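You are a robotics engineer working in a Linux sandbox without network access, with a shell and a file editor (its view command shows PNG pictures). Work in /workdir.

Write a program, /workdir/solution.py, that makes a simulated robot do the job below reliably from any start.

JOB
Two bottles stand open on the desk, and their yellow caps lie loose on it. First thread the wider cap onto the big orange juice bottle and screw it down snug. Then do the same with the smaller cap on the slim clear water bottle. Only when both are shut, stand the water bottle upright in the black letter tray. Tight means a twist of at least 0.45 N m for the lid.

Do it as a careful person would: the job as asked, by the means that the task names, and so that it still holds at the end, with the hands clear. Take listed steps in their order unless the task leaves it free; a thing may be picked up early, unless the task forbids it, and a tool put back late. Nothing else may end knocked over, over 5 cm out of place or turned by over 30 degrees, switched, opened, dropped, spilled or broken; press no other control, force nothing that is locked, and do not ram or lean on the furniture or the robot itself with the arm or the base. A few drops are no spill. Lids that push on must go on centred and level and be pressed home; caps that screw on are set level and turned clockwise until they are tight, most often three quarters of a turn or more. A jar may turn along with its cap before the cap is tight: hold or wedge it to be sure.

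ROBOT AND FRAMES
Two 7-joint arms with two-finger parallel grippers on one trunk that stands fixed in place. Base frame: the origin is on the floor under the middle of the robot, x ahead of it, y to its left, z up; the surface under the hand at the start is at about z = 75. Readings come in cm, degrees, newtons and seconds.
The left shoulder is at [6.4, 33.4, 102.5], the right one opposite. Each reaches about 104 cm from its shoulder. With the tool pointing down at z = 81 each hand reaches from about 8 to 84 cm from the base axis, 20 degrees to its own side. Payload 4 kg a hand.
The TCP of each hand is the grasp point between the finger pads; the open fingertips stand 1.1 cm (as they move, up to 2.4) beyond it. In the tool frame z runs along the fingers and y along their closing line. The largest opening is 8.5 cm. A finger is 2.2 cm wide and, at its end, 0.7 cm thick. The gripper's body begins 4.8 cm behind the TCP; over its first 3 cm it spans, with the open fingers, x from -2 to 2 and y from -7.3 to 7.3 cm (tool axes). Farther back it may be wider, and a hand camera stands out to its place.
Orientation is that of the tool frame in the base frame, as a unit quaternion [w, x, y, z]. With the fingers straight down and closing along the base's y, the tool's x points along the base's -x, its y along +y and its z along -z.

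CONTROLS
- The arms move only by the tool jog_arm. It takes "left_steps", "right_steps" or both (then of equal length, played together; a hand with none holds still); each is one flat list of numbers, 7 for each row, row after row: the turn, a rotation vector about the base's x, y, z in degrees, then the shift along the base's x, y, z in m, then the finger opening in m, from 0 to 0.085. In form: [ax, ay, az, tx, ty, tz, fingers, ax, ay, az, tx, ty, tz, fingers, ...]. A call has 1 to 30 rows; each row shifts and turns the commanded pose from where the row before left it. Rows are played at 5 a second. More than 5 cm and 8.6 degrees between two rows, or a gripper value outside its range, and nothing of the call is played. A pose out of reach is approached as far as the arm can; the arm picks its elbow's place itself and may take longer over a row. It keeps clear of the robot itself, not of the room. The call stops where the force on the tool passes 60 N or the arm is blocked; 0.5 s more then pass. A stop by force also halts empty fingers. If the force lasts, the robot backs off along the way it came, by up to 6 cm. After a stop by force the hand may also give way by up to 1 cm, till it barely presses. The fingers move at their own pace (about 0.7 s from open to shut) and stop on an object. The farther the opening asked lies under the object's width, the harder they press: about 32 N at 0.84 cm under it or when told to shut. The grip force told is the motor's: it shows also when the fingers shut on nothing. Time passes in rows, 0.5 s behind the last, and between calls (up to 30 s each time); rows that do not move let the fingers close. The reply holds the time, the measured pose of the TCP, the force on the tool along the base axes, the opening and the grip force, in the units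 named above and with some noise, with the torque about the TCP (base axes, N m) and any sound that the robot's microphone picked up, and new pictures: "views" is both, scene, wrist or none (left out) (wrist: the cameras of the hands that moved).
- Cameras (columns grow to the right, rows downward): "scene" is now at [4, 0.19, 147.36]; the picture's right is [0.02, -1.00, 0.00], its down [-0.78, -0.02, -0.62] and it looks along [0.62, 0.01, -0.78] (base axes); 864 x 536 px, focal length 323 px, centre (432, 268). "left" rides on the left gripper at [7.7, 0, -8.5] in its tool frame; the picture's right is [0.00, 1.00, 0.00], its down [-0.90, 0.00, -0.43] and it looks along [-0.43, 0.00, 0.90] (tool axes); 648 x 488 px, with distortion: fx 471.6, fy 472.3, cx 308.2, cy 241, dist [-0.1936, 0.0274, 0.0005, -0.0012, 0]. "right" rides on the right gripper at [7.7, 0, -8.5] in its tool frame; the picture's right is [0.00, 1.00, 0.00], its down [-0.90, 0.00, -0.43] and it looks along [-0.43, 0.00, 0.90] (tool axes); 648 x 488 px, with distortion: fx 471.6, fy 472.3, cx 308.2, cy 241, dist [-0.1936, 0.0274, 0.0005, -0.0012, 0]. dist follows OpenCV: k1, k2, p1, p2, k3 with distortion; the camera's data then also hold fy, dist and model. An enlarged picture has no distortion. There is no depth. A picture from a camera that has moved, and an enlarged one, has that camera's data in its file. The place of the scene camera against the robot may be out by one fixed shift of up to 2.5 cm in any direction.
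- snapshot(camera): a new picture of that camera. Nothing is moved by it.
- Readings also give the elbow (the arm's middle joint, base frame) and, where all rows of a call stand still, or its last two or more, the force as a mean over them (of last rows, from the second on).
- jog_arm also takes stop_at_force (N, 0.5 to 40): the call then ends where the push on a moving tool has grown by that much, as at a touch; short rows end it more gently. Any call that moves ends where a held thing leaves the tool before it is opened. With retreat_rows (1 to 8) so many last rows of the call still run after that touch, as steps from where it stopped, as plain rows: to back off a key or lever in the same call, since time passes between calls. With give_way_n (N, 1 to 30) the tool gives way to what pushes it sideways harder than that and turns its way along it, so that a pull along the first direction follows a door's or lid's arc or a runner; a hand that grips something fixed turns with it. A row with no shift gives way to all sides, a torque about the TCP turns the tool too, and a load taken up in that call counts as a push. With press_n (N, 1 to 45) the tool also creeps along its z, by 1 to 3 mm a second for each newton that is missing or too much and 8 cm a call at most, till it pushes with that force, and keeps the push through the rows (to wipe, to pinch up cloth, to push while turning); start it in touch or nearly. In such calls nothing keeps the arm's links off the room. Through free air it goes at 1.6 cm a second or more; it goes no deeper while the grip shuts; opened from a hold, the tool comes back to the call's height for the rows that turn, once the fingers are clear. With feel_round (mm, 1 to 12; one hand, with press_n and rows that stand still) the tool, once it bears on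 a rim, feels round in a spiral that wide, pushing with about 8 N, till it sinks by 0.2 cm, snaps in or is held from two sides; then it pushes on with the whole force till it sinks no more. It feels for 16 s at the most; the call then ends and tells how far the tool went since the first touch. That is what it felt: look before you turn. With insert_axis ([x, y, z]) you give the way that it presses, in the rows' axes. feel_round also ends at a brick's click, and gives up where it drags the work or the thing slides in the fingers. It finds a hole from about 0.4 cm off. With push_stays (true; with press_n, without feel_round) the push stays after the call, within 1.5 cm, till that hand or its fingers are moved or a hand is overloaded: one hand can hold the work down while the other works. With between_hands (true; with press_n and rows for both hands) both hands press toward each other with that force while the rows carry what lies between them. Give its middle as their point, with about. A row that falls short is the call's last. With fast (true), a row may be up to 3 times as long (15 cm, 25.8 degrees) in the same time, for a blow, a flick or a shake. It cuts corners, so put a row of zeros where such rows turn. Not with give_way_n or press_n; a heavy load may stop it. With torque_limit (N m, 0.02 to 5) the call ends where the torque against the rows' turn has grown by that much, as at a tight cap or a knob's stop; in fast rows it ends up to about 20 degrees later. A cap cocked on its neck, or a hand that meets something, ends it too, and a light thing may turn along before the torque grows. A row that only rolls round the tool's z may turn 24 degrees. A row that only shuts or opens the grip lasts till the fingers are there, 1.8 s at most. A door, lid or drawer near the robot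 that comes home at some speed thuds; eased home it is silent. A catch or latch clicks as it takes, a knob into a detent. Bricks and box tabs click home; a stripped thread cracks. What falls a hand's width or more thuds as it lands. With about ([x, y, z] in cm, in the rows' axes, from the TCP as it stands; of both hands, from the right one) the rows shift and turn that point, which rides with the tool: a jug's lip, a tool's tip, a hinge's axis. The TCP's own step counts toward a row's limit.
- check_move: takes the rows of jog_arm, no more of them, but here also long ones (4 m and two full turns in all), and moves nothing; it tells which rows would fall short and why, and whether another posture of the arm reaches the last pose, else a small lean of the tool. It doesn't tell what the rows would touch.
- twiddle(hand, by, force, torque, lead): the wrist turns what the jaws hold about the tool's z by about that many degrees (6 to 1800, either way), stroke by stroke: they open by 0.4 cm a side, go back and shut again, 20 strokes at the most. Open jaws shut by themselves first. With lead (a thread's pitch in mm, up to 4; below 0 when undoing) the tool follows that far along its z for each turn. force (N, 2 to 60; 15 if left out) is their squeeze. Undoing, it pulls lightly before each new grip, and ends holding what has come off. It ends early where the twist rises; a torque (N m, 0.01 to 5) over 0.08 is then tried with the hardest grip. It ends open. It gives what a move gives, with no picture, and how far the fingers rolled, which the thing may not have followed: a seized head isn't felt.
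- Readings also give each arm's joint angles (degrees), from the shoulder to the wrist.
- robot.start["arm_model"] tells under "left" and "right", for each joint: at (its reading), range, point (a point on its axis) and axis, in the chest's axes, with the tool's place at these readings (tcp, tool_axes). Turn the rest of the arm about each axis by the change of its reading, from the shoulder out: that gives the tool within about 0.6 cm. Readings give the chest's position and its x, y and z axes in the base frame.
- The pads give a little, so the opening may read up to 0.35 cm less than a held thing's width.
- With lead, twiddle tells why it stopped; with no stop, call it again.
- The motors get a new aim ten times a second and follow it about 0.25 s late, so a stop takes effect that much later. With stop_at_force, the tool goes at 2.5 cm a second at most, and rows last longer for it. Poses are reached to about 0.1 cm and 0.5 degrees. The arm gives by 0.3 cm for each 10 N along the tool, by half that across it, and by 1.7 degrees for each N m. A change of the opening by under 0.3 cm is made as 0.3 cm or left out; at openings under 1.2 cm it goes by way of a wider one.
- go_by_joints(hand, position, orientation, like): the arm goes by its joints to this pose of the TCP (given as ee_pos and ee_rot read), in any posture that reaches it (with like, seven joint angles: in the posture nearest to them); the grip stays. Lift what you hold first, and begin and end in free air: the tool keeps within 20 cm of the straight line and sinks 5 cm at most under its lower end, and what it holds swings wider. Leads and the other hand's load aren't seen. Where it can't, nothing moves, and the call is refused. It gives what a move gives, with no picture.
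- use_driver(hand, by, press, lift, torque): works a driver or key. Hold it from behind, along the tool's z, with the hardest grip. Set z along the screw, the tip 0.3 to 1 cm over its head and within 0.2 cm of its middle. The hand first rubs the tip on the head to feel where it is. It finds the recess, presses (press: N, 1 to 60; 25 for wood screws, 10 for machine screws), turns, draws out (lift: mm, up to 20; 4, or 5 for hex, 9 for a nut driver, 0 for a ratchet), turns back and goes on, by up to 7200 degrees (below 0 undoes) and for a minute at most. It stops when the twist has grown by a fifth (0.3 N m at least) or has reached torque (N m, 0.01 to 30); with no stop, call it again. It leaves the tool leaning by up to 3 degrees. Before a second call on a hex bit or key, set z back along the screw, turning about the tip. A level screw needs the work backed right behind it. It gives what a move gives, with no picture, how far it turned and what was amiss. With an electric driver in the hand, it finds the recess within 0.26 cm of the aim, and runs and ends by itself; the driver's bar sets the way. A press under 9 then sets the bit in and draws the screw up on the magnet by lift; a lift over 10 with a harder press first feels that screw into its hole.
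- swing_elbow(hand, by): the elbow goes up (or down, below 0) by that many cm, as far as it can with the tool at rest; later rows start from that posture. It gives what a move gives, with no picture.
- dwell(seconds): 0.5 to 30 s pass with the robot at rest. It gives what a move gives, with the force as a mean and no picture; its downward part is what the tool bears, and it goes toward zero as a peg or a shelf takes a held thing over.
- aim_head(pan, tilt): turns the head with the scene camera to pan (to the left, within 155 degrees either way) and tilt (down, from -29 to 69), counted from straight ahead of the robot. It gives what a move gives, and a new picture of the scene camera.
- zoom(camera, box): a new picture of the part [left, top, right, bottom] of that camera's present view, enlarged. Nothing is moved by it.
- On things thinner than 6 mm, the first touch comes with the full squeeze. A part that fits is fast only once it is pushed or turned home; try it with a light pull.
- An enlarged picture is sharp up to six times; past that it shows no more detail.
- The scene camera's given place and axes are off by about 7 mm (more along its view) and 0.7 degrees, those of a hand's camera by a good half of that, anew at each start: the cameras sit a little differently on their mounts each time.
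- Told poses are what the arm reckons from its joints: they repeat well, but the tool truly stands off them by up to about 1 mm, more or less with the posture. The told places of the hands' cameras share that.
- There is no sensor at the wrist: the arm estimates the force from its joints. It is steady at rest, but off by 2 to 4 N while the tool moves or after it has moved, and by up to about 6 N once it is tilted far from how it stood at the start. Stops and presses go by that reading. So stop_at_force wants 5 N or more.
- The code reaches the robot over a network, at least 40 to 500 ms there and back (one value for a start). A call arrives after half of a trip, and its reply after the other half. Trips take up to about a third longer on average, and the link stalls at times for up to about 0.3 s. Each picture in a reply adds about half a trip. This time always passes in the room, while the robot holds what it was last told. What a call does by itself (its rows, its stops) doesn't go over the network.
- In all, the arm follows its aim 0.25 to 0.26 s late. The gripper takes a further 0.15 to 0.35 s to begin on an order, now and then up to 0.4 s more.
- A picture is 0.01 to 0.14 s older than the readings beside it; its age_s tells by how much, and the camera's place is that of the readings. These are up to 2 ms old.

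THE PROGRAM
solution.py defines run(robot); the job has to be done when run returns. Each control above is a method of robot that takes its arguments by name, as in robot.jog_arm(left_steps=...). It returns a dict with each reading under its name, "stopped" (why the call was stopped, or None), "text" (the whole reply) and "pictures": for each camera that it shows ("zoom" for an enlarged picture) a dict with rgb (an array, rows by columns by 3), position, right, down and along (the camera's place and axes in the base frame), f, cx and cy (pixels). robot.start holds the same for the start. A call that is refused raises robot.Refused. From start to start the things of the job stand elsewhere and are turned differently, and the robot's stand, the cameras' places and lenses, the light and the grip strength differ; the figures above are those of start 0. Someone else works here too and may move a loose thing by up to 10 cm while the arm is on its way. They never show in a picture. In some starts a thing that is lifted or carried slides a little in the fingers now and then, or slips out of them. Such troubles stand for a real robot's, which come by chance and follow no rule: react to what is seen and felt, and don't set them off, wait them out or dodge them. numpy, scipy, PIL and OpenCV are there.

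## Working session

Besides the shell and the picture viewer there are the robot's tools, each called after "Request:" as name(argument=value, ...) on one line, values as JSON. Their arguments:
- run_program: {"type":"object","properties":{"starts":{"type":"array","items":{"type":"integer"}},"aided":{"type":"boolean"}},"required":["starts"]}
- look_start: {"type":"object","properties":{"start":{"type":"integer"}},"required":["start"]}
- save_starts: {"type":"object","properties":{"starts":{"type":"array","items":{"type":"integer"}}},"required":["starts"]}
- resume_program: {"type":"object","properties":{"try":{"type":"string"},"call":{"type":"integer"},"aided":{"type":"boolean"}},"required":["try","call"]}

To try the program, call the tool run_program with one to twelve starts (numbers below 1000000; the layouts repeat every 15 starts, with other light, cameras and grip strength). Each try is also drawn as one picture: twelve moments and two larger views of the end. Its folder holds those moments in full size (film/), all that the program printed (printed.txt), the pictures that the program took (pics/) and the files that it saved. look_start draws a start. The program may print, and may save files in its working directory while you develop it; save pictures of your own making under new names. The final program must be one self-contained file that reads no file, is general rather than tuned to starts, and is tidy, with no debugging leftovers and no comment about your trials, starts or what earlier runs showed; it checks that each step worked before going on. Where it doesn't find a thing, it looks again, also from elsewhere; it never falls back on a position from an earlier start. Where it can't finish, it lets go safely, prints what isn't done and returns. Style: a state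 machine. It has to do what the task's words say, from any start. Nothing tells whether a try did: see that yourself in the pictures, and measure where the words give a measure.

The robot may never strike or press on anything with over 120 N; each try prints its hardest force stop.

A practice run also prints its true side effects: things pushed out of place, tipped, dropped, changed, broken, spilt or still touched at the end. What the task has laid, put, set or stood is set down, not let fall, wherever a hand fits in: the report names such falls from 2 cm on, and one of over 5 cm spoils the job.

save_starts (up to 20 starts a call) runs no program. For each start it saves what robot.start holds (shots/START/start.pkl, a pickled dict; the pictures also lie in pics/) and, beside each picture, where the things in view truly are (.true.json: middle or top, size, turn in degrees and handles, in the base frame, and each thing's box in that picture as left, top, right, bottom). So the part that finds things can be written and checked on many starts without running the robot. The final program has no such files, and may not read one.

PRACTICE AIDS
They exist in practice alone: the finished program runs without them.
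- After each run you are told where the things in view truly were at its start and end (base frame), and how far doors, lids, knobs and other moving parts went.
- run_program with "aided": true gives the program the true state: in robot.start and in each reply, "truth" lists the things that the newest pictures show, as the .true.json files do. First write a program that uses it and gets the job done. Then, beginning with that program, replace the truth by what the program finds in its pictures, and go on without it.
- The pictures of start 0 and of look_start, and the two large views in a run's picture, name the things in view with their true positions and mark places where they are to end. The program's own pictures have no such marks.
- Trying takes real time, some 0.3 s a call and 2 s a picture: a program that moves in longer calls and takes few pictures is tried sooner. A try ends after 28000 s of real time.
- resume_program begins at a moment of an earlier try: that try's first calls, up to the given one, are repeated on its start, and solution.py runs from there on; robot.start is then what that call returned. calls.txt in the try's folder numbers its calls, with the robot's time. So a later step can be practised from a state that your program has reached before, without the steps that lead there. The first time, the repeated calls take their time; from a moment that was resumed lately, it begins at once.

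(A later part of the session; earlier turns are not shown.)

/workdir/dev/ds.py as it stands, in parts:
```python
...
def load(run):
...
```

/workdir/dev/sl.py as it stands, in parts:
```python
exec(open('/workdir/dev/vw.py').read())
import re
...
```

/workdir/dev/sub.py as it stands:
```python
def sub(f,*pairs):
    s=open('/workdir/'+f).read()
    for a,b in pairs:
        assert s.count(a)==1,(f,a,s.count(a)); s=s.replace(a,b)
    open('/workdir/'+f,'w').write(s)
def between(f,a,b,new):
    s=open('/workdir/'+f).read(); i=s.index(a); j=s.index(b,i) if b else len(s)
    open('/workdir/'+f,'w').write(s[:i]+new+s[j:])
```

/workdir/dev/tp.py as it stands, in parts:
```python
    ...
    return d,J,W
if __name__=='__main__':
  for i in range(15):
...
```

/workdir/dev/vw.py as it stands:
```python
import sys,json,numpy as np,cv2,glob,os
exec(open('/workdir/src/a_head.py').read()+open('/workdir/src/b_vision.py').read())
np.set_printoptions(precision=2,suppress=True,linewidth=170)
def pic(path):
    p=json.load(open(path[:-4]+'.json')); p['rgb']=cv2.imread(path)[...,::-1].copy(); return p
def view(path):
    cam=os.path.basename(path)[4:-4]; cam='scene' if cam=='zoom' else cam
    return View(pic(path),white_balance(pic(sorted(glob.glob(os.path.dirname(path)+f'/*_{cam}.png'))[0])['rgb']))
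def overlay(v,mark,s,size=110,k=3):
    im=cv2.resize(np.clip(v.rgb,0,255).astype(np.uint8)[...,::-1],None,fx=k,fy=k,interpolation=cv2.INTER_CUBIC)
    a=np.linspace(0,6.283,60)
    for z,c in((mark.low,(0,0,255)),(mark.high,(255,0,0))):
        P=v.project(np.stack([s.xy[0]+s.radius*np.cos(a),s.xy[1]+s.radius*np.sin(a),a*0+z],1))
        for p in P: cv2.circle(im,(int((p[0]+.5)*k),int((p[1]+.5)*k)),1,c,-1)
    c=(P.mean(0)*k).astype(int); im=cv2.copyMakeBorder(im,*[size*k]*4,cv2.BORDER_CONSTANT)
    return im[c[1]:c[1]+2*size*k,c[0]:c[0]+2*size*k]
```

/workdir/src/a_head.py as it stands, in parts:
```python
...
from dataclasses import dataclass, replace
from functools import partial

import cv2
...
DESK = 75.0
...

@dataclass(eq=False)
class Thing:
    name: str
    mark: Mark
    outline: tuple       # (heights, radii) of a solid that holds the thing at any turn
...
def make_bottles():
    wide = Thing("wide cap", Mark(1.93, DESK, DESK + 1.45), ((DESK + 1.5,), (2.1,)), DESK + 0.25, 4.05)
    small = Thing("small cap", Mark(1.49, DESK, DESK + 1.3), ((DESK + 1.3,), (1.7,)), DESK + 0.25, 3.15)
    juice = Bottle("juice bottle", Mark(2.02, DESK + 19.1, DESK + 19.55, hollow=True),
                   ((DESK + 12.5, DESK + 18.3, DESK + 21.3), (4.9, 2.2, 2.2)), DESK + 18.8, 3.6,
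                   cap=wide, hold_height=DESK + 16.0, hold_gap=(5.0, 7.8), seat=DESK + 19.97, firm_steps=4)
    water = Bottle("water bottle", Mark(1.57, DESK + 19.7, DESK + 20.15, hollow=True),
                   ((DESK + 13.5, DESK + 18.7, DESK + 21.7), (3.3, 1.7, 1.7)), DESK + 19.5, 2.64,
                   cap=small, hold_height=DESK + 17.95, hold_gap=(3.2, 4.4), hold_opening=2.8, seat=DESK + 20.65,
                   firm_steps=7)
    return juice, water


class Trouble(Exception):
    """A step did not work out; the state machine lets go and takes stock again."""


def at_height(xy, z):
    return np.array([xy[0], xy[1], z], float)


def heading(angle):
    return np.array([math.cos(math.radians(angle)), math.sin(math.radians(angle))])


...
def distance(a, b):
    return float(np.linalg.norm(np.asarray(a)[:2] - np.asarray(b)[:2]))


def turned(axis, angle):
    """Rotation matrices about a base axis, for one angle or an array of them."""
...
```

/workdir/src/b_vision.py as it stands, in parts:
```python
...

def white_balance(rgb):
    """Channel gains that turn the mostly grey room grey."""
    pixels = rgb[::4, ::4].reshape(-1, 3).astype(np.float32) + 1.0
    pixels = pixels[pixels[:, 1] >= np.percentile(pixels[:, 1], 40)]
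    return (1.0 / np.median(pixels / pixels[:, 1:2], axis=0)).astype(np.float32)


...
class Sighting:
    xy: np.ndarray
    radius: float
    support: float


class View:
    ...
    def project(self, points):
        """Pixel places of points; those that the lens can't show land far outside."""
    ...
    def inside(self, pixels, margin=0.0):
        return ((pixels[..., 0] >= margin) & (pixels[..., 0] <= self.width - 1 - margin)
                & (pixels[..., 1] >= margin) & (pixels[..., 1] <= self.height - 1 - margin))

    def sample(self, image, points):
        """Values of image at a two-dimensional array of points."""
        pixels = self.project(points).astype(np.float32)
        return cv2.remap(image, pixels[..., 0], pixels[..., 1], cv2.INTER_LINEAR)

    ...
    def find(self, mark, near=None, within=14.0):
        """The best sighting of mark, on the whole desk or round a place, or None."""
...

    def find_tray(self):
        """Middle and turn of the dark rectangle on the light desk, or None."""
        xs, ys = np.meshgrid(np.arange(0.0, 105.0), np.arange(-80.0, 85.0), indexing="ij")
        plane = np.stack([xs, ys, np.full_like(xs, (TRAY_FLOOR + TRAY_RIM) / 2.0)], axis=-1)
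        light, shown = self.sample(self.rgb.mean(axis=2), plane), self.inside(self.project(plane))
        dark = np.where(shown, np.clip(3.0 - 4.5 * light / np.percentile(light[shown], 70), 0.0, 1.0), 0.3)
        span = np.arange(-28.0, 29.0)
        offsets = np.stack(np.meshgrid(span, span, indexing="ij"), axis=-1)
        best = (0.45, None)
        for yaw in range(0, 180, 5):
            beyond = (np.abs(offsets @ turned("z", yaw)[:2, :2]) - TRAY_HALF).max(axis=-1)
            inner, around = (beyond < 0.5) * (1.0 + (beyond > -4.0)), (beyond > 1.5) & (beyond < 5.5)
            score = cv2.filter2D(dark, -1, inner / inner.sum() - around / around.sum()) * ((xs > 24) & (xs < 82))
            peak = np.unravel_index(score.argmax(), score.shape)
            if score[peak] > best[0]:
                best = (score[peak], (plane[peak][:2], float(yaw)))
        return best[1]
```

```bash
cd /workdir && cat > /tmp/crops.py <<'EOF'
import sys; sys.path.insert(0,'dev')
from vw import *
def crop(path,xyz,size=45,k=3):
    v=view(path); p=v.project(np.array([xyz],float))[0]
    if not v.inside(p,30): return None
    im=cv2.copyMakeBorder(np.clip(v.rgb,0,255).astype(np.uint8)[...,::-1],*[100]*4,cv2.BORDER_CONSTANT)
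    s=int(size*30/np.linalg.norm(v.origin-xyz)); c=p.astype(int)+100
    o=cv2.resize(im[c[1]-s:c[1]+s,c[0]-s:c[0]+s],(200,200),interpolation=cv2.INTER_CUBIC)
    cv2.putText(o,os.path.basename(path)[:5]+' %.0f %.0fdeg'%(np.linalg.norm(v.origin-xyz),np.degrees(np.arctan2(distance(v.origin,xyz),v.origin[2]-xyz[2]))),(2,12),0,.45,(0,0,255)); return o
def sheet(ims,out,cols=7):
    ims=[i for i in ims if i is not None]; ims+=[ims[0]*0]*(-len(ims)%cols)
    cv2.imwrite(out,np.vstack([np.hstack(ims[i:i+cols]) for i in range(0,len(ims),cols)]))
if __name__=='__main__':
    fs=sorted(glob.glob('runs/028_start33/pics/*_right.png')); print([os.path.basename(f)[:3] for f in fs])
    n=lambda f:int(os.path.basename(f)[:3])
    sheet([crop(f,(40,0,76.3)) for f in fs if n(f)<135][:14]+[crop(f,(38.4,-2.2,76.3)) for f in fs if 175<n(f)<270][:14],'/tmp/c.png')
EOF
python3 /tmp/crops.py
```

```text
['000', '013', '015', '018', '020', '023', '025', '028', '032', '035', '038', '044', '046', '050', '053', '059', '065', '070', '143', '145', '147', '151', '153', '155', '160', '162', '165', '167', '172', '177', '205', '207', '209', '212', '214', '216', '219', '221', '223', '228', '230', '233', '235', '240', '244', '271', '273', '275', '278', '280', '282', '285', '287', '290', '295', '297', '300', '302', '306', '311', '315', '348', '350', '352', '354', '356', '359', '361', '365', '369', '371', '374', '376', '380', '385', '389', '418', '420', '422', '424', '426', '428', '431', '433', '435', '440', '442', '445', '447', '451', '455', '460']
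```

View /tmp/c.png

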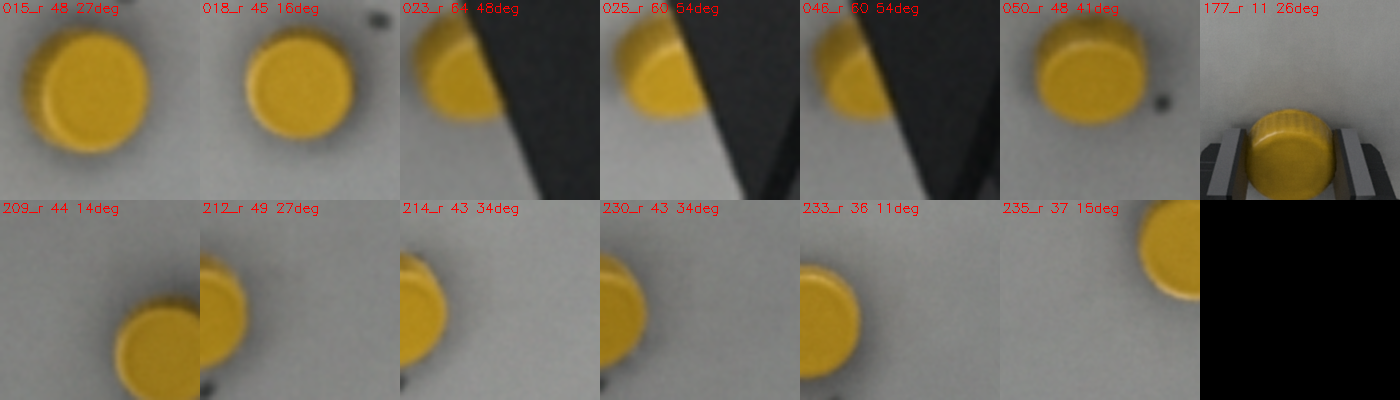

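```bash
cd /workdir && cat > /tmp/c2.py <<'EOF'
import sys; sys.path.insert(0,'/tmp')
from crops import *
fs=sorted(glob.glob('runs/028_start33/pics/*_right.png')); n=lambda f:int(os.path.basename(f)[:3])
f2=sorted(glob.glob('runs/024_start14/pics/*_right.png'))
sheet([crop(f,(38.4,-2.2,76.3)) for f in fs if 263<n(f)<392]+[crop(f,(31.9,-2.6,76.6)) for f in f2 if 180<n(f)<250],'/tmp/c.png')
EOF
python3 /tmp/c2.py
```

```text
(no output)
```

View /tmp/c.png

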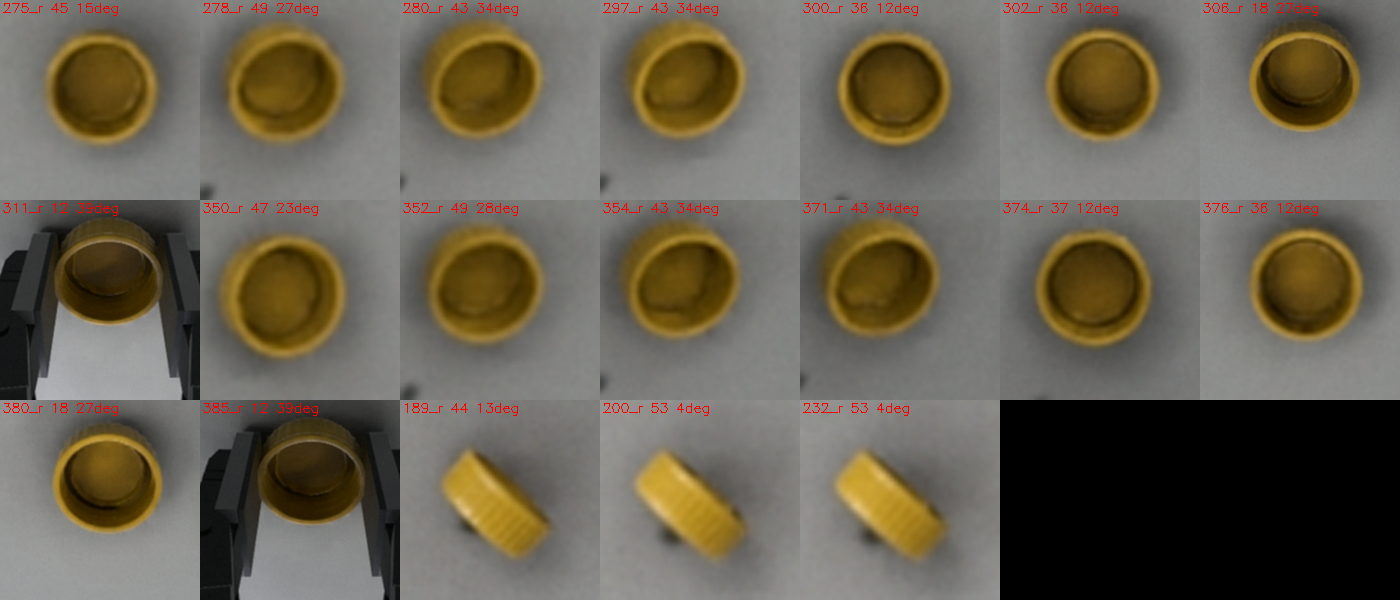

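```bash
cd /workdir && cat > /tmp/e2.py <<'EOF'
import sys; sys.path.insert(0,'/workdir/dev')
from sub import *
sub('src/b_vision.py',
("""    def find_tray(self):
""",'''    def inside_shade(self, mark, xy):
        """How bright a flat-lying cap is within its rim, as a share of the rim: far below 1 if it lies open side up."""
        shares = np.linspace(0.55, 1.1, 12)
        rings = xy + mark.radius * shares[:, None, None] * np.array([heading(angle) for angle in range(0, 360, 15)])
        red = self.sample(self.rgb[..., 0], np.dstack([rings, np.full(rings.shape[:2], mark.high)]))
        return float(np.median(red[shares < 0.87].min(axis=0) / (red[shares > 0.83].max(axis=0) + 1.0)))

    def find_on_edge(self, mark):
        """The place of a cap that stands on its edge below the camera and the bearing of its axis, or None."""
        radius, half, cell = mark.radius + 0.08, (mark.high - mark.low) / 2.0, 0.08
        level = DESK + radius
        span = np.arange(-1.0, 1.0, cell / (self.origin[2] - level)) * (self.origin[2] - level)
        plane = np.stack(np.meshgrid(self.origin[0] + span, self.origin[1] + span, level, indexing="ij"), axis=-1)[:, :, 0]
        blobs, _ = cv2.findContours((self.sample(self.yellow, plane) > 0.15).astype(np.uint8),
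                                    cv2.RETR_EXTERNAL, cv2.CHAIN_APPROX_SIMPLE)
        normals = np.array([heading(angle) for angle in range(0, 360, 10)])
        design = np.column_stack([normals, np.ones(len(normals))])
        rims = np.array([[end, *(radius * normal)] for end in (-half, half) for normal in normals])
        axes = np.arange(0.0, 180.0, 3.0)
        for blob in blobs:
            if not 3.0 * radius * half < cv2.contourArea(blob) * cell ** 2 < 8.0 * radius ** 2:
                continue
            outline = plane[blob[:, 0, 1], blob[:, 0, 0], :2] - self.origin[:2]
            middle = (outline.min(axis=0) + outline.max(axis=0)) / 2.0
            rays = rims @ np.swapaxes(turned("z", axes), 1, 2) + at_height(middle, level - self.origin[2])
            shadows = rays[..., :2] * (level - self.origin[2]) / rays[..., 2:]
            excess = (outline @ normals.T).max(axis=0) - (shadows @ normals.T).max(axis=1)
            steps, misfits = np.linalg.lstsq(design, excess.T, rcond=None)[:2]
            best = misfits.argmin()
            self.dbg.append((middle + self.origin[:2], (misfits[best] / len(normals)) ** 0.5, steps[2, best], axes[best]))
            if misfits[best] / len(normals) < 0.06 ** 2 and abs(steps[2, best]) < 0.15:
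                return self.origin[:2] + middle + steps[:2, best], axes[best]
        return None

    def find_tray(self):
'''))
EOF
python3 /tmp/e2.py && cat > dev/edge.py <<'EOF'
import sys; sys.path.insert(0,'/workdir/dev')
from vw import *
from multiprocessing import Pool
cv2.setNumThreads(1)
J,W=make_bottles()
def one(f):
    v=view(f); out=[]
    for cap in (J.cap,W.cap):
        s=v.find(cap.mark); v.dbg=[]
        e=v.find_on_edge(cap.mark)
        ang=lambda xy: np.degrees(np.arctan2(distance(v.origin,xy),v.origin[2]-76))
        out.append((f,cap.name,s and (s.xy,ang(s.xy),v.inside_shade(cap.mark,s.xy),v.origin[2]-76),e and (e,ang(e[0])),v.dbg))
    return out
if __name__=='__main__':
    fs=sum([sorted(glob.glob(p+'/pics/*_right.png')+glob.glob(p+'/pics/*_left.png')) for p in sys.argv[1:]],[])
    R=sum(Pool(os.cpu_count()).map(one,fs,8),[])
    import pickle; pickle.dump(R,open('/tmp/edge.pkl','wb'))
    print(len(fs))
    for f,n,s,e,d in R:
        if e: print('EDGE',f,n,e,np.round(d[-1][1:3],3),'flat',s is not None)
    sh=np.array([s[1:] for f,n,s,e,d in R if s])
    for lo,hi in((0,15),(15,28),(28,40),(40,90)):
        print(lo,hi,np.histogram(sh[(sh[:,0]>=lo)&(sh[:,0]<hi),1],np.arange(0.4,1.11,0.05))[0])
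EOF
nproc; time python3 dev/edge.py "runs/024_start*" "runs/028_start*"
```

```text
2
1148
EDGE runs/024_start12/pics/025_right.png small cap ((array([ 35.52, -11.39]), np.float64(117.0)), np.float64(41.03211762663542)) [ 0.05 -0.01] flat True
EDGE runs/024_start12/pics/049_right.png small cap ((array([ 35.1 , -11.63]), np.float64(93.0)), np.float64(39.88854599052264)) [0.05 0.  ] flat True
EDGE runs/024_start12/pics/116_right.png small cap ((array([ 35.99, -10.43]), np.float64(0.0)), np.float64(38.02659049349392)) [ 0.06 -0.  ] flat True
EDGE runs/024_start12/pics/133_right.png small cap ((array([ 36.06, -10.44]), np.float64(177.0)), np.float64(37.773763257083175)) [0.06 0.  ] flat True
EDGE runs/024_start14/pics/050_right.png small cap ((array([34.99, -5.48]), np.float64(93.0)), np.float64(41.30562826084383)) [0.04 0.02] flat True
EDGE runs/024_start14/pics/189_right.png small cap ((array([31.96, -2.85]), np.float64(147.0)), np.float64(12.540231637710209)) [ 0.06 -0.05] flat False
EDGE runs/024_start14/pics/235_left.png small cap ((array([31.23, -2.9 ]), np.float64(147.0)), np.float64(37.07970686516428)) [ 0.06 -0.12] flat False
EDGE runs/024_start18/pics/048_right.png small cap ((array([40.11, -1.78]), np.float64(90.0)), np.float64(39.72199077707736)) [ 0.04 -0.06] flat True
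EDGE runs/024_start19/pics/070_right.png small cap ((array([40.  , -6.07]), np.float64(78.0)), np.float64(38.754539392276975)) [ 0.06 -0.04] flat True
EDGE runs/024_start22/pics/131_right.png small cap ((array([36.03, -5.22]), np.float64(156.0)), np.float64(40.10733045247257)) [0.06 0.02] flat True
EDGE runs/024_start22/pics/148_right.png small cap ((array([36.07, -5.24]), np.float64(159.0)), np.float64(39.839155812447395)) [0.05 0.03] flat True
EDGE runs/024_start24/pics/042_right.png small cap ((array([45.67, -6.19]), np.float64(114.0)), np.float64(41.445630208941274)) [0.05 0.06] flat True
EDGE runs/024_start24/pics/067_right.png small cap ((array([45.21, -6.16]), np.float64(93.0)), np.float64(40.474986207059914)) [0.05 0.03] flat True
EDGE runs/024_start25/pics/134_right.png small cap ((array([ 35.05, -19.99]), np.float64(108.0)), np.float64(42.91011852755066)) [ 0.05 -0.12] flat True
EDGE runs/024_start25/pics/138_right.png small cap ((array([ 35.05, -20.01]), np.float64(108.0)), np.float64(42.92465273389941)) [ 0.05 -0.12] flat True
EDGE runs/024_start25/pics/140_right.png small cap ((array([ 35.03, -19.99]), np.float64(108.0)), np.float64(42.907077147564316)) [ 0.05 -0.13] flat True
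EDGE runs/024_start25/pics/142_right.png small cap ((array([ 35.04, -20.  ]), np.float64(108.0)), np.float64(42.91238475734126)) [ 0.05 -0.13] flat True
EDGE runs/024_start25/pics/147_right.png small cap ((array([ 35.05, -20.  ]), np.float64(108.0)), np.float64(42.92019921735496)) [ 0.06 -0.13] flat True
EDGE runs/024_start28/pics/048_right.png small cap ((array([35.67, -5.69]), np.float64(147.0)), np.float64(42.97465220417137)) [ 0.05 -0.03] flat True
EDGE runs/024_start28/pics/068_right.png small cap ((array([35.69, -5.7 ]), np.float64(153.0)), np.float64(42.804236532197976)) [ 0.04 -0.03] flat True
EDGE runs/024_start28/pics/071_right.png small cap ((array([34.89, -6.32]), np.float64(96.0)), np.float64(39.3470547210947)) [ 0.04 -0.01] flat True
EDGE runs/024_start5/pics/044_right.png small cap ((array([34.86, -6.11]), np.float64(96.0)), np.float64(40.32509239725365)) [ 0.05 -0.04] flat True
EDGE runs/024_start6/pics/023_right.png small cap ((array([40.28, -0.72]), np.float64(111.0)), np.float64(39.54110483381057)) [0.06 0.09] flat True
EDGE runs/024_start6/pics/025_right.png small cap ((array([40.31, -0.84]), np.float64(111.0)), np.float64(44.969979516169694)) [0.03 0.01] flat True
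EDGE runs/024_start6/pics/044_right.png small cap ((array([40.32, -0.86]), np.float64(114.0)), np.float64(44.84404323436896)) [ 0.03 -0.  ] flat True
EDGE runs/024_start6/pics/048_right.png small cap ((array([40.08, -0.88]), np.float64(96.0)), np.float64(40.5400692385477)) [0.06 0.04] flat True
EDGE runs/024_start6/pics/090_right.png small cap ((array([40.3 , -0.85]), np.float64(114.0)), np.float64(45.0262938692931)) [0.03 0.01] flat True
EDGE runs/024_start6/pics/107_right.png small cap ((array([40.31, -0.84]), np.float64(114.0)), np.float64(44.97615532620593)) [ 0.03 -0.01] flat True
EDGE runs/024_start6/pics/111_right.png small cap ((array([40.06, -0.83]), np.float64(93.0)), np.float64(40.5891705430132)) [0.05 0.04] flat True
EDGE runs/024_start6/pics/148_right.png small cap ((array([40.29, -0.72]), np.float64(114.0)), np.float64(39.7806146480671)) [0.06 0.09] flat True
EDGE runs/024_start6/pics/150_right.png small cap ((array([40.32, -0.92]), np.float64(114.0)), np.float64(45.223639793973625)) [0.04 0.01] flat True
EDGE runs/024_start6/pics/167_right.png small cap ((array([40.34, -0.88]), np.float64(111.0)), np.float64(45.20458441914721)) [ 0.04 -0.  ] flat True
EDGE runs/024_start6/pics/170_right.png small cap ((array([40.07, -0.85]), np.float64(96.0)), np.float64(40.67644848208355)) [0.05 0.04] flat True
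EDGE runs/024_start6/pics/206_right.png small cap ((array([40.29, -0.72]), np.float64(111.0)), np.float64(40.09182868874553)) [0.06 0.09] flat True
EDGE runs/024_start6/pics/208_right.png small cap ((array([40.35, -0.92]), np.float64(108.0)), np.float64(45.388919301687125)) [ 0.04 -0.01] flat True
EDGE runs/024_start6/pics/225_right.png small cap ((array([40.34, -0.87]), np.float64(114.0)), np.float64(45.40003032311342)) [ 0.05 -0.02] flat True
EDGE runs/024_start6/pics/229_right.png small cap ((array([40.03, -0.8 ]), np.float64(93.0)), np.float64(40.70789584767268)) [0.05 0.04] flat True
EDGE runs/024_start8/pics/049_right.png small cap ((array([ 40.32, -11.46]), np.float64(96.0)), np.float64(39.80460314041179)) [ 0.05 -0.07] flat True
EDGE runs/028_start21/pics/049_right.png small cap ((array([39.86, -0.92]), np.float64(108.0)), np.float64(45.07320201517239)) [ 0.03 -0.03] flat True
EDGE runs/028_start21/pics/070_right.png small cap ((array([39.92, -0.93]), np.float64(114.0)), np.float64(44.88151638729431)) [ 0.03 -0.05] flat True
EDGE runs/028_start21/pics/073_right.png small cap ((array([39.53, -1.17]), np.float64(84.0)), np.float64(40.20742956851351)) [ 0.05 -0.  ] flat True
EDGE runs/028_start23/pics/048_right.png small cap ((array([ 39.99, -10.99]), np.float64(93.0)), np.float64(40.16731004979917)) [0.05 0.02] flat True
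EDGE runs/028_start23/pics/142_right.png small cap ((array([39.16, -9.06]), np.float64(114.0)), np.float64(33.94139787642204)) [ 0.06 -0.15] flat True
EDGE runs/028_start26/pics/029_left.png small cap ((array([ 35.95, -33.35]), np.float64(144.0)), np.float64(41.09299162625526)) [0.04 0.11] flat False
EDGE runs/028_start26/pics/050_right.png small cap ((array([ 34.95, -11.26]), np.float64(105.0)), np.float64(42.828998142585576)) [ 0.03 -0.03] flat True
EDGE runs/028_start26/pics/170_right.png small cap ((array([34.97, -8.7 ]), np.float64(105.0)), np.float64(33.243969191321625)) [ 0.06 -0.13] flat True
EDGE runs/028_start29/pics/047_right.png small cap ((array([34.81, -5.6 ]), np.float64(93.0)), np.float64(40.67882371257986)) [ 0.05 -0.01] flat True
EDGE runs/028_start30/pics/048_right.png small cap ((array([ 39.76, -10.52]), np.float64(93.0)), np.float64(40.62967564892382)) [0.04 0.03] flat True
EDGE runs/028_start30/pics/142_right.png small cap ((array([39.65, -8.97]), np.float64(117.0)), np.float64(34.20076009890736)) [ 0.05 -0.1 ] flat True
EDGE runs/028_start33/pics/050_right.png small cap ((array([40.27, -1.56]), np.float64(90.0)), np.float64(39.697891467716076)) [ 0.05 -0.04] flat True
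EDGE runs/028_start33/pics/418_right.png small cap ((array([42.01, -5.98]), np.float64(96.0)), np.float64(40.28329555511632)) [0.06 0.01] flat True
EDGE runs/028_start34/pics/260_right.png small cap ((array([40.23, -6.05]), np.float64(114.0)), np.float64(41.42019663619077)) [ 0.04 -0.04] flat True
EDGE runs/028_start37/pics/147_right.png small cap ((array([36.43, -5.22]), np.float64(156.0)), np.float64(39.78904885150166)) [0.05 0.  ] flat True
EDGE runs/028_start39/pics/043_right.png small cap ((array([45.8 , -5.78]), np.float64(111.0)), np.float64(41.76117790126438)) [0.06 0.04] flat True
EDGE runs/028_start39/pics/069_right.png small cap ((array([45.46, -5.76]), np.float64(93.0)), np.float64(40.934368076069354)) [0.04 0.02] flat True
EDGE runs/028_start43/pics/050_right.png small cap ((array([35.16, -5.37]), np.float64(153.0)), np.float64(43.94719652323212)) [0.04 0.02] flat True
EDGE runs/028_start43/pics/070_right.png small cap ((array([35.15, -5.4 ]), np.float64(153.0)), np.float64(44.01710204294618)) [0.03 0.01] flat True
EDGE runs/028_start43/pics/073_right.png small cap ((array([34.91, -5.59]), np.float64(93.0)), np.float64(40.771150817004425)) [0.05 0.06] flat True
0 15 [  5   1   1   0   0   0   0   0   0   0  13 164   0   0]
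15 28 [  1   2   2   2   0   0   0   0   1   1  23 262   0   0]
28 40 [  2   0   2   4   0   1   0   1   0   5  19 249   0   0]
40 90 [ 0  0  0  0  1  0  0  0  0  5  8 65  0  0]
real	2m3.060s
user	3m25.931s
sys	0m33.355s
```

```bash
cd /workdir && cat > /tmp/e3.py <<'EOF'
import sys; sys.path.insert(0,'/workdir/dev')
from vw import *
import pickle
R=pickle.load(open('/tmp/edge.pkl','rb'))
print([(f[5:-10],n[0],round(s[1]),round(s[2],2),round(s[3])) for f,n,s,e,d in R if s and s[2]<0.88 and s[1]<40])
L=[]
for f,n,s,e,d in R:
    o=np.array(json.load(open(f[:-4]+'.json'))['position'])
    for xy,m,g,a in d:
        ang=np.degrees(np.arctan2(distance(o,xy),o[2]-76))
        if ang<33 and m<0.14 and abs(g)<0.2: L.append((round(m,3),round(g,2),round(ang),f[5:-10],n[0],s is not None,xy.round(1).tolist(),float(a)))
for l in sorted(L)[:30]: print(*l)
EOF
python3 /tmp/e3.py
```

```text
[('024_start5/pics/057', 'w', 38, 0.88, 10), ('024_start6/pics/238', 'w', 38, 0.8, 10), ('028_start21/pics/084', 'w', 36, 0.87, 10), ('028_start31/pics/028', 's', 21, 0.85, 36), ('028_start31/pics/032', 's', 21, 0.85, 36), ('028_start33/pics/065', 'w', 35, 0.88, 10), ('028_start33/pics/275', 's', 15, 0.5, 43), ('028_start33/pics/278', 's', 26, 0.57, 44), ('028_start33/pics/280', 's', 33, 0.59, 36), ('028_start33/pics/297', 's', 34, 0.55, 36), ('028_start33/pics/300', 's', 11, 0.41, 36), ('028_start33/pics/302', 's', 12, 0.44, 36), ('028_start33/pics/306', 's', 25, 0.37, 16), ('028_start33/pics/311', 's', 36, 0.45, 10), ('028_start33/pics/350', 's', 23, 0.54, 43), ('028_start33/pics/352', 's', 27, 0.59, 43), ('028_start33/pics/354', 's', 33, 0.57, 36), ('028_start33/pics/371', 's', 33, 0.55, 36), ('028_start33/pics/374', 's', 12, 0.41, 36), ('028_start33/pics/376', 's', 11, 0.45, 36), ('028_start33/pics/380',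 's', 25, 0.37, 16), ('028_start33/pics/385', 's', 36, 0.45, 10), ('028_start33/pics/420', 's', 15, 0.48, 43), ('028_start33/pics/422', 's', 18, 0.5, 44), ('028_start33/pics/424', 's', 23, 0.51, 44), ('028_start33/pics/426', 's', 29, 0.54, 36), ('028_start33/pics/428', 's', 22, 0.37, 36), ('028_start33/pics/431', 's', 22, 0.38, 36), ('028_start33/pics/433', 's', 22, 0.39, 36), ('028_start33/pics/435', 's', 22, 0.36, 36), ('028_start33/pics/440', 's', 22, 0.37, 36), ('028_start33/pics/442', 's', 29, 0.55, 36), ('028_start33/pics/445', 's', 12, 0.43, 36), ('028_start33/pics/447', 's', 11, 0.43, 36), ('028_start33/pics/451', 's', 24, 0.44, 16), ('028_start33/pics/455', 's', 35, 0.65, 10)]
0.057 -0.05 13 024_start14/pics/189 s False [31.9, -2.8] 147.0
0.062 -0.03 4 024_start14/pics/326 s False [31.9, -2.9] 147.0
0.063 -0.03 4 024_start14/pics/200 s False [31.9, -2.9] 147.0
0.065 -0.02 4 024_start14/pics/232 s False [31.9, -2.9] 147.0
0.067 -0.03 4 024_start14/pics/295 s False [31.8, -2.9] 144.0
0.072 -0.03 4 024_start14/pics/263 s False [31.9, -3.0] 147.0
0.1 -0.18 33 028_start21/pics/084 w True [35.0, -24.5] 42.0
0.109 -0.01 32 024_start19/pics/168 s True [44.8, -8.7] 129.0
0.111 0.07 33 024_start14/pics/151 s True [35.5, -4.9] 6.0
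0.112 -0.1 18 028_start40/pics/018 s False [34.8, -5.3] 171.0
0.112 0.05 33 028_start33/pics/280 s True [39.6, -2.4] 162.0
0.114 -0.01 32 024_start19/pics/170 s True [44.8, -8.7] 129.0
0.114 0.05 33 028_start33/pics/297 s True [39.5, -2.4] 162.0
0.114 0.11 33 028_start43/pics/168 s True [35.1, -5.2] 177.0
0.115 0.06 32 028_start29/pics/131 s True [35.5, -4.8] 9.0
0.115 0.06 33 028_start33/pics/354 s True [39.6, -2.4] 162.0
0.115 0.07 33 024_start14/pics/133 s True [35.4, -4.9] 9.0
0.116 -0.12 18 024_start25/pics/021 s False [34.6, -5.2] 171.0
0.116 -0.01 32 024_start19/pics/174 s True [44.9, -8.8] 132.0
0.116 0.05 33 028_start33/pics/371 s True [39.6, -2.4] 162.0
0.117 -0.02 30 024_start8/pics/199 s True [40.0, -8.8] 96.0
0.118 -0.01 32 024_start19/pics/162 s True [44.8, -8.7] 132.0
0.118 0.05 32 028_start29/pics/148 s True [35.5, -4.9] 9.0
0.119 0.11 33 028_start43/pics/151 s True [35.1, -5.2] 171.0
0.12 -0.01 30 024_start8/pics/158 s True [40.1, -8.8] 99.0
0.12 0.0 30 024_start8/pics/204 s True [40.1, -8.8] 90.0
0.12 0.05 32 028_start33/pics/214 s True [41.2, -0.4] 150.0
0.121 -0.0 32 024_start19/pics/166 s True [44.8, -8.7] 129.0
0.121 0.04 29 024_start24/pics/056 w True [47.1, -28.8] 9.0
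0.122 -0.02 30 024_start8/pics/274 s True [40.0, -8.8] 96.0
```

```bash
cd /workdir && cat > /tmp/e4.py <<'EOF'
import sys; sys.path.insert(0,'/workdir/dev')
from sub import *
sub('src/a_head.py',
("""@dataclass(eq=False)
class Bottle(Thing):
    cap: Thing = None
""",'''class Lie(Enum):
    UPRIGHT = auto()
    UPTURNED = auto()
    ON_EDGE = auto()


@dataclass(eq=False)
class Cap(Thing):
    lie: Lie = Lie.UPRIGHT
    axis: float = 0.0          # its bearing while the cap stands on its edge
    open_side: float = None    # the bearing towards which it was last tipped onto its edge

    def open_ends(self):
        """The bearings towards which the cap may be open while it stands on its edge."""
        return [end for end in (self.axis, self.axis + 180.0)
                if self.open_side is None or heading(end) @ heading(self.open_side) >= 0.0]


@dataclass(eq=False)
class Bottle(Thing):
    cap: Cap = None
'''),
("from functools import partial\n","from enum import Enum, auto\nfrom functools import partial\n"),
('wide = Thing("wide','wide = Cap("wide'),('small = Thing("small','small = Cap("small'),
('''takes stock again."""
''','''takes stock again."""


class Cramped(Trouble):
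    """An arm lacked room or reach; it would lack them again while the things stand as they do."""
'''))
sub('src/b_vision.py',("    support: float\n","    support: float\n    axis: float = None   # the bearing of the axis of a cap that stands on its edge\n"))
between('src/b_vision.py','    def inside_shade','    def find_tray','''    def lie(self, mark, sighting):
        """How a cap lies, seen from above: open side up, it is much darker within its rim than on it."""
        if sighting.axis is not None:
            return Lie.ON_EDGE
        shares = np.linspace(0.55, 1.1, 12)
        rings = sighting.xy + mark.radius * shares[:, None, None] * COMPASS
        red = self.sample(self.rgb[..., 0], np.dstack([rings, np.full(rings.shape[:2], mark.high)]))
        shade = np.median(red[shares < 0.87].min(axis=0) / (red[shares > 0.83].max(axis=0) + 1.0))
        return Lie.UPTURNED if shade < 0.72 else Lie.UPRIGHT

    def find_on_edge(self, mark, near=None):
        """A sighting of a cap that stands on its edge, right below the camera or round a place, or None.

        Yellow patches are compared with the outlines that the cap would show at each turn of its axis.
        """
        radius, half, rounding, cell = mark.radius + 0.08, (mark.high - mark.low) / 2.0, 0.2, 0.08
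        centre = at_height(self.origin if near is None else near, DESK + radius)
        span = np.arange(-22.0, 22.0, cell) if near is None else np.arange(-8.0, 8.0, cell)
        plane = centre + np.dstack(np.meshgrid(span, span, 0.0, indexing="ij"))
        patches, _ = cv2.findContours((self.sample(self.yellow, plane) > 0.15).astype(np.uint8),
                                      cv2.RETR_EXTERNAL, cv2.CHAIN_APPROX_SIMPLE)
        axes = np.arange(0.0, 180.0, 3.0)
        rims = np.array([[end * (half - rounding), *(radius - rounding) * way] for end in (-1, 1) for way in COMPASS])
        design = np.column_stack([COMPASS, np.ones(len(COMPASS))])
        for patch in patches:
            if not 3.0 * radius * half < cv2.contourArea(patch) * cell ** 2 < 8.0 * radius ** 2:
                continue
            outline = plane[patch[:, 0, 1], patch[:, 0, 0]] - self.origin
            middle = (outline.min(axis=0) + outline.max(axis=0)) / 2.0
            rays = middle + rims @ np.swapaxes(turned("z", axes), 1, 2)
            shadows = rays[..., :2] * middle[2] / rays[..., 2:]
            excess = (outline[:, :2] @ COMPASS.T).max(axis=0) - (shadows @ COMPASS.T).max(axis=1) - rounding
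            steps, misfits = np.linalg.lstsq(design, excess.T, rcond=None)[:2]
            best = misfits.argmin()
            self.dbg.append(((self.origin+middle)[:2], (misfits[best] / len(COMPASS)) ** 0.5, steps[2, best], axes[best]))
            if misfits[best] / len(COMPASS) < (0.07 if near is None else 0.11) ** 2 and abs(steps[2, best]) < 0.18:
                return Sighting((self.origin + middle)[:2] + steps[:2, best], radius, 1.0, axes[best])
        return None

''')
sub('src/b_vision.py',("def white_balance","COMPASS = np.array([heading(angle) for angle in range(0, 360, 10)])\n\n\ndef white_balance"))
EOF
python3 /tmp/e4.py && cat > /tmp/e5.py <<'EOF'
import sys; sys.path.insert(0,'/workdir/dev')
from vw import *
J,W=make_bottles()
for f in ['024_start14/pics/189','024_start14/pics/200','024_start14/pics/295','028_start40/pics/018','024_start25/pics/021']:
    v=view(glob.glob('runs/'+f+'_*t.png')[0]); v.dbg=[]; print(f,v.find_on_edge(W.cap.mark),v.dbg)
EOF
python3 /tmp/e5.py
```

```text
024_start14/pics/189 Sighting(xy=array([31.98, -2.85]), radius=1.57, support=1.0, axis=np.float64(147.0)) [(array([31.98, -2.82]), np.float64(0.03565624549876781), np.float64(0.021773030373217837), np.float64(147.0))]
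024_start14/pics/200 Sighting(xy=array([31.95, -2.92]), radius=1.57, support=1.0, axis=np.float64(147.0)) [(array([31.91, -2.91]), np.float64(0.051807748413637326), np.float64(0.019595878016591226), np.float64(147.0))]
024_start14/pics/295 Sighting(xy=array([31.87, -2.96]), radius=1.57, support=1.0, axis=np.float64(144.0)) [(array([31.83, -2.93]), np.float64(0.05083725630011711), np.float64(0.03101142371474572), np.float64(144.0))]
028_start40/pics/018 None [(array([40.  , -3.52]), np.float64(0.3650747151090447), np.float64(1.404605776718108), np.float64(105.0)), (array([34.76, -5.36]), np.float64(0.11109505534123189), np.float64(-0.033249671167351766), np.float64(174.0))]
024_start25/pics/021 None [(array([39.78, -3.11]), np.float64(0.23470332665577673), np.float64(1.7593864691012187), np.float64(126.0)), (array([34.62, -5.27]), np.float64(0.11223728672765547), np.float64(-0.04815335442263584), np.float64(171.0))]
```

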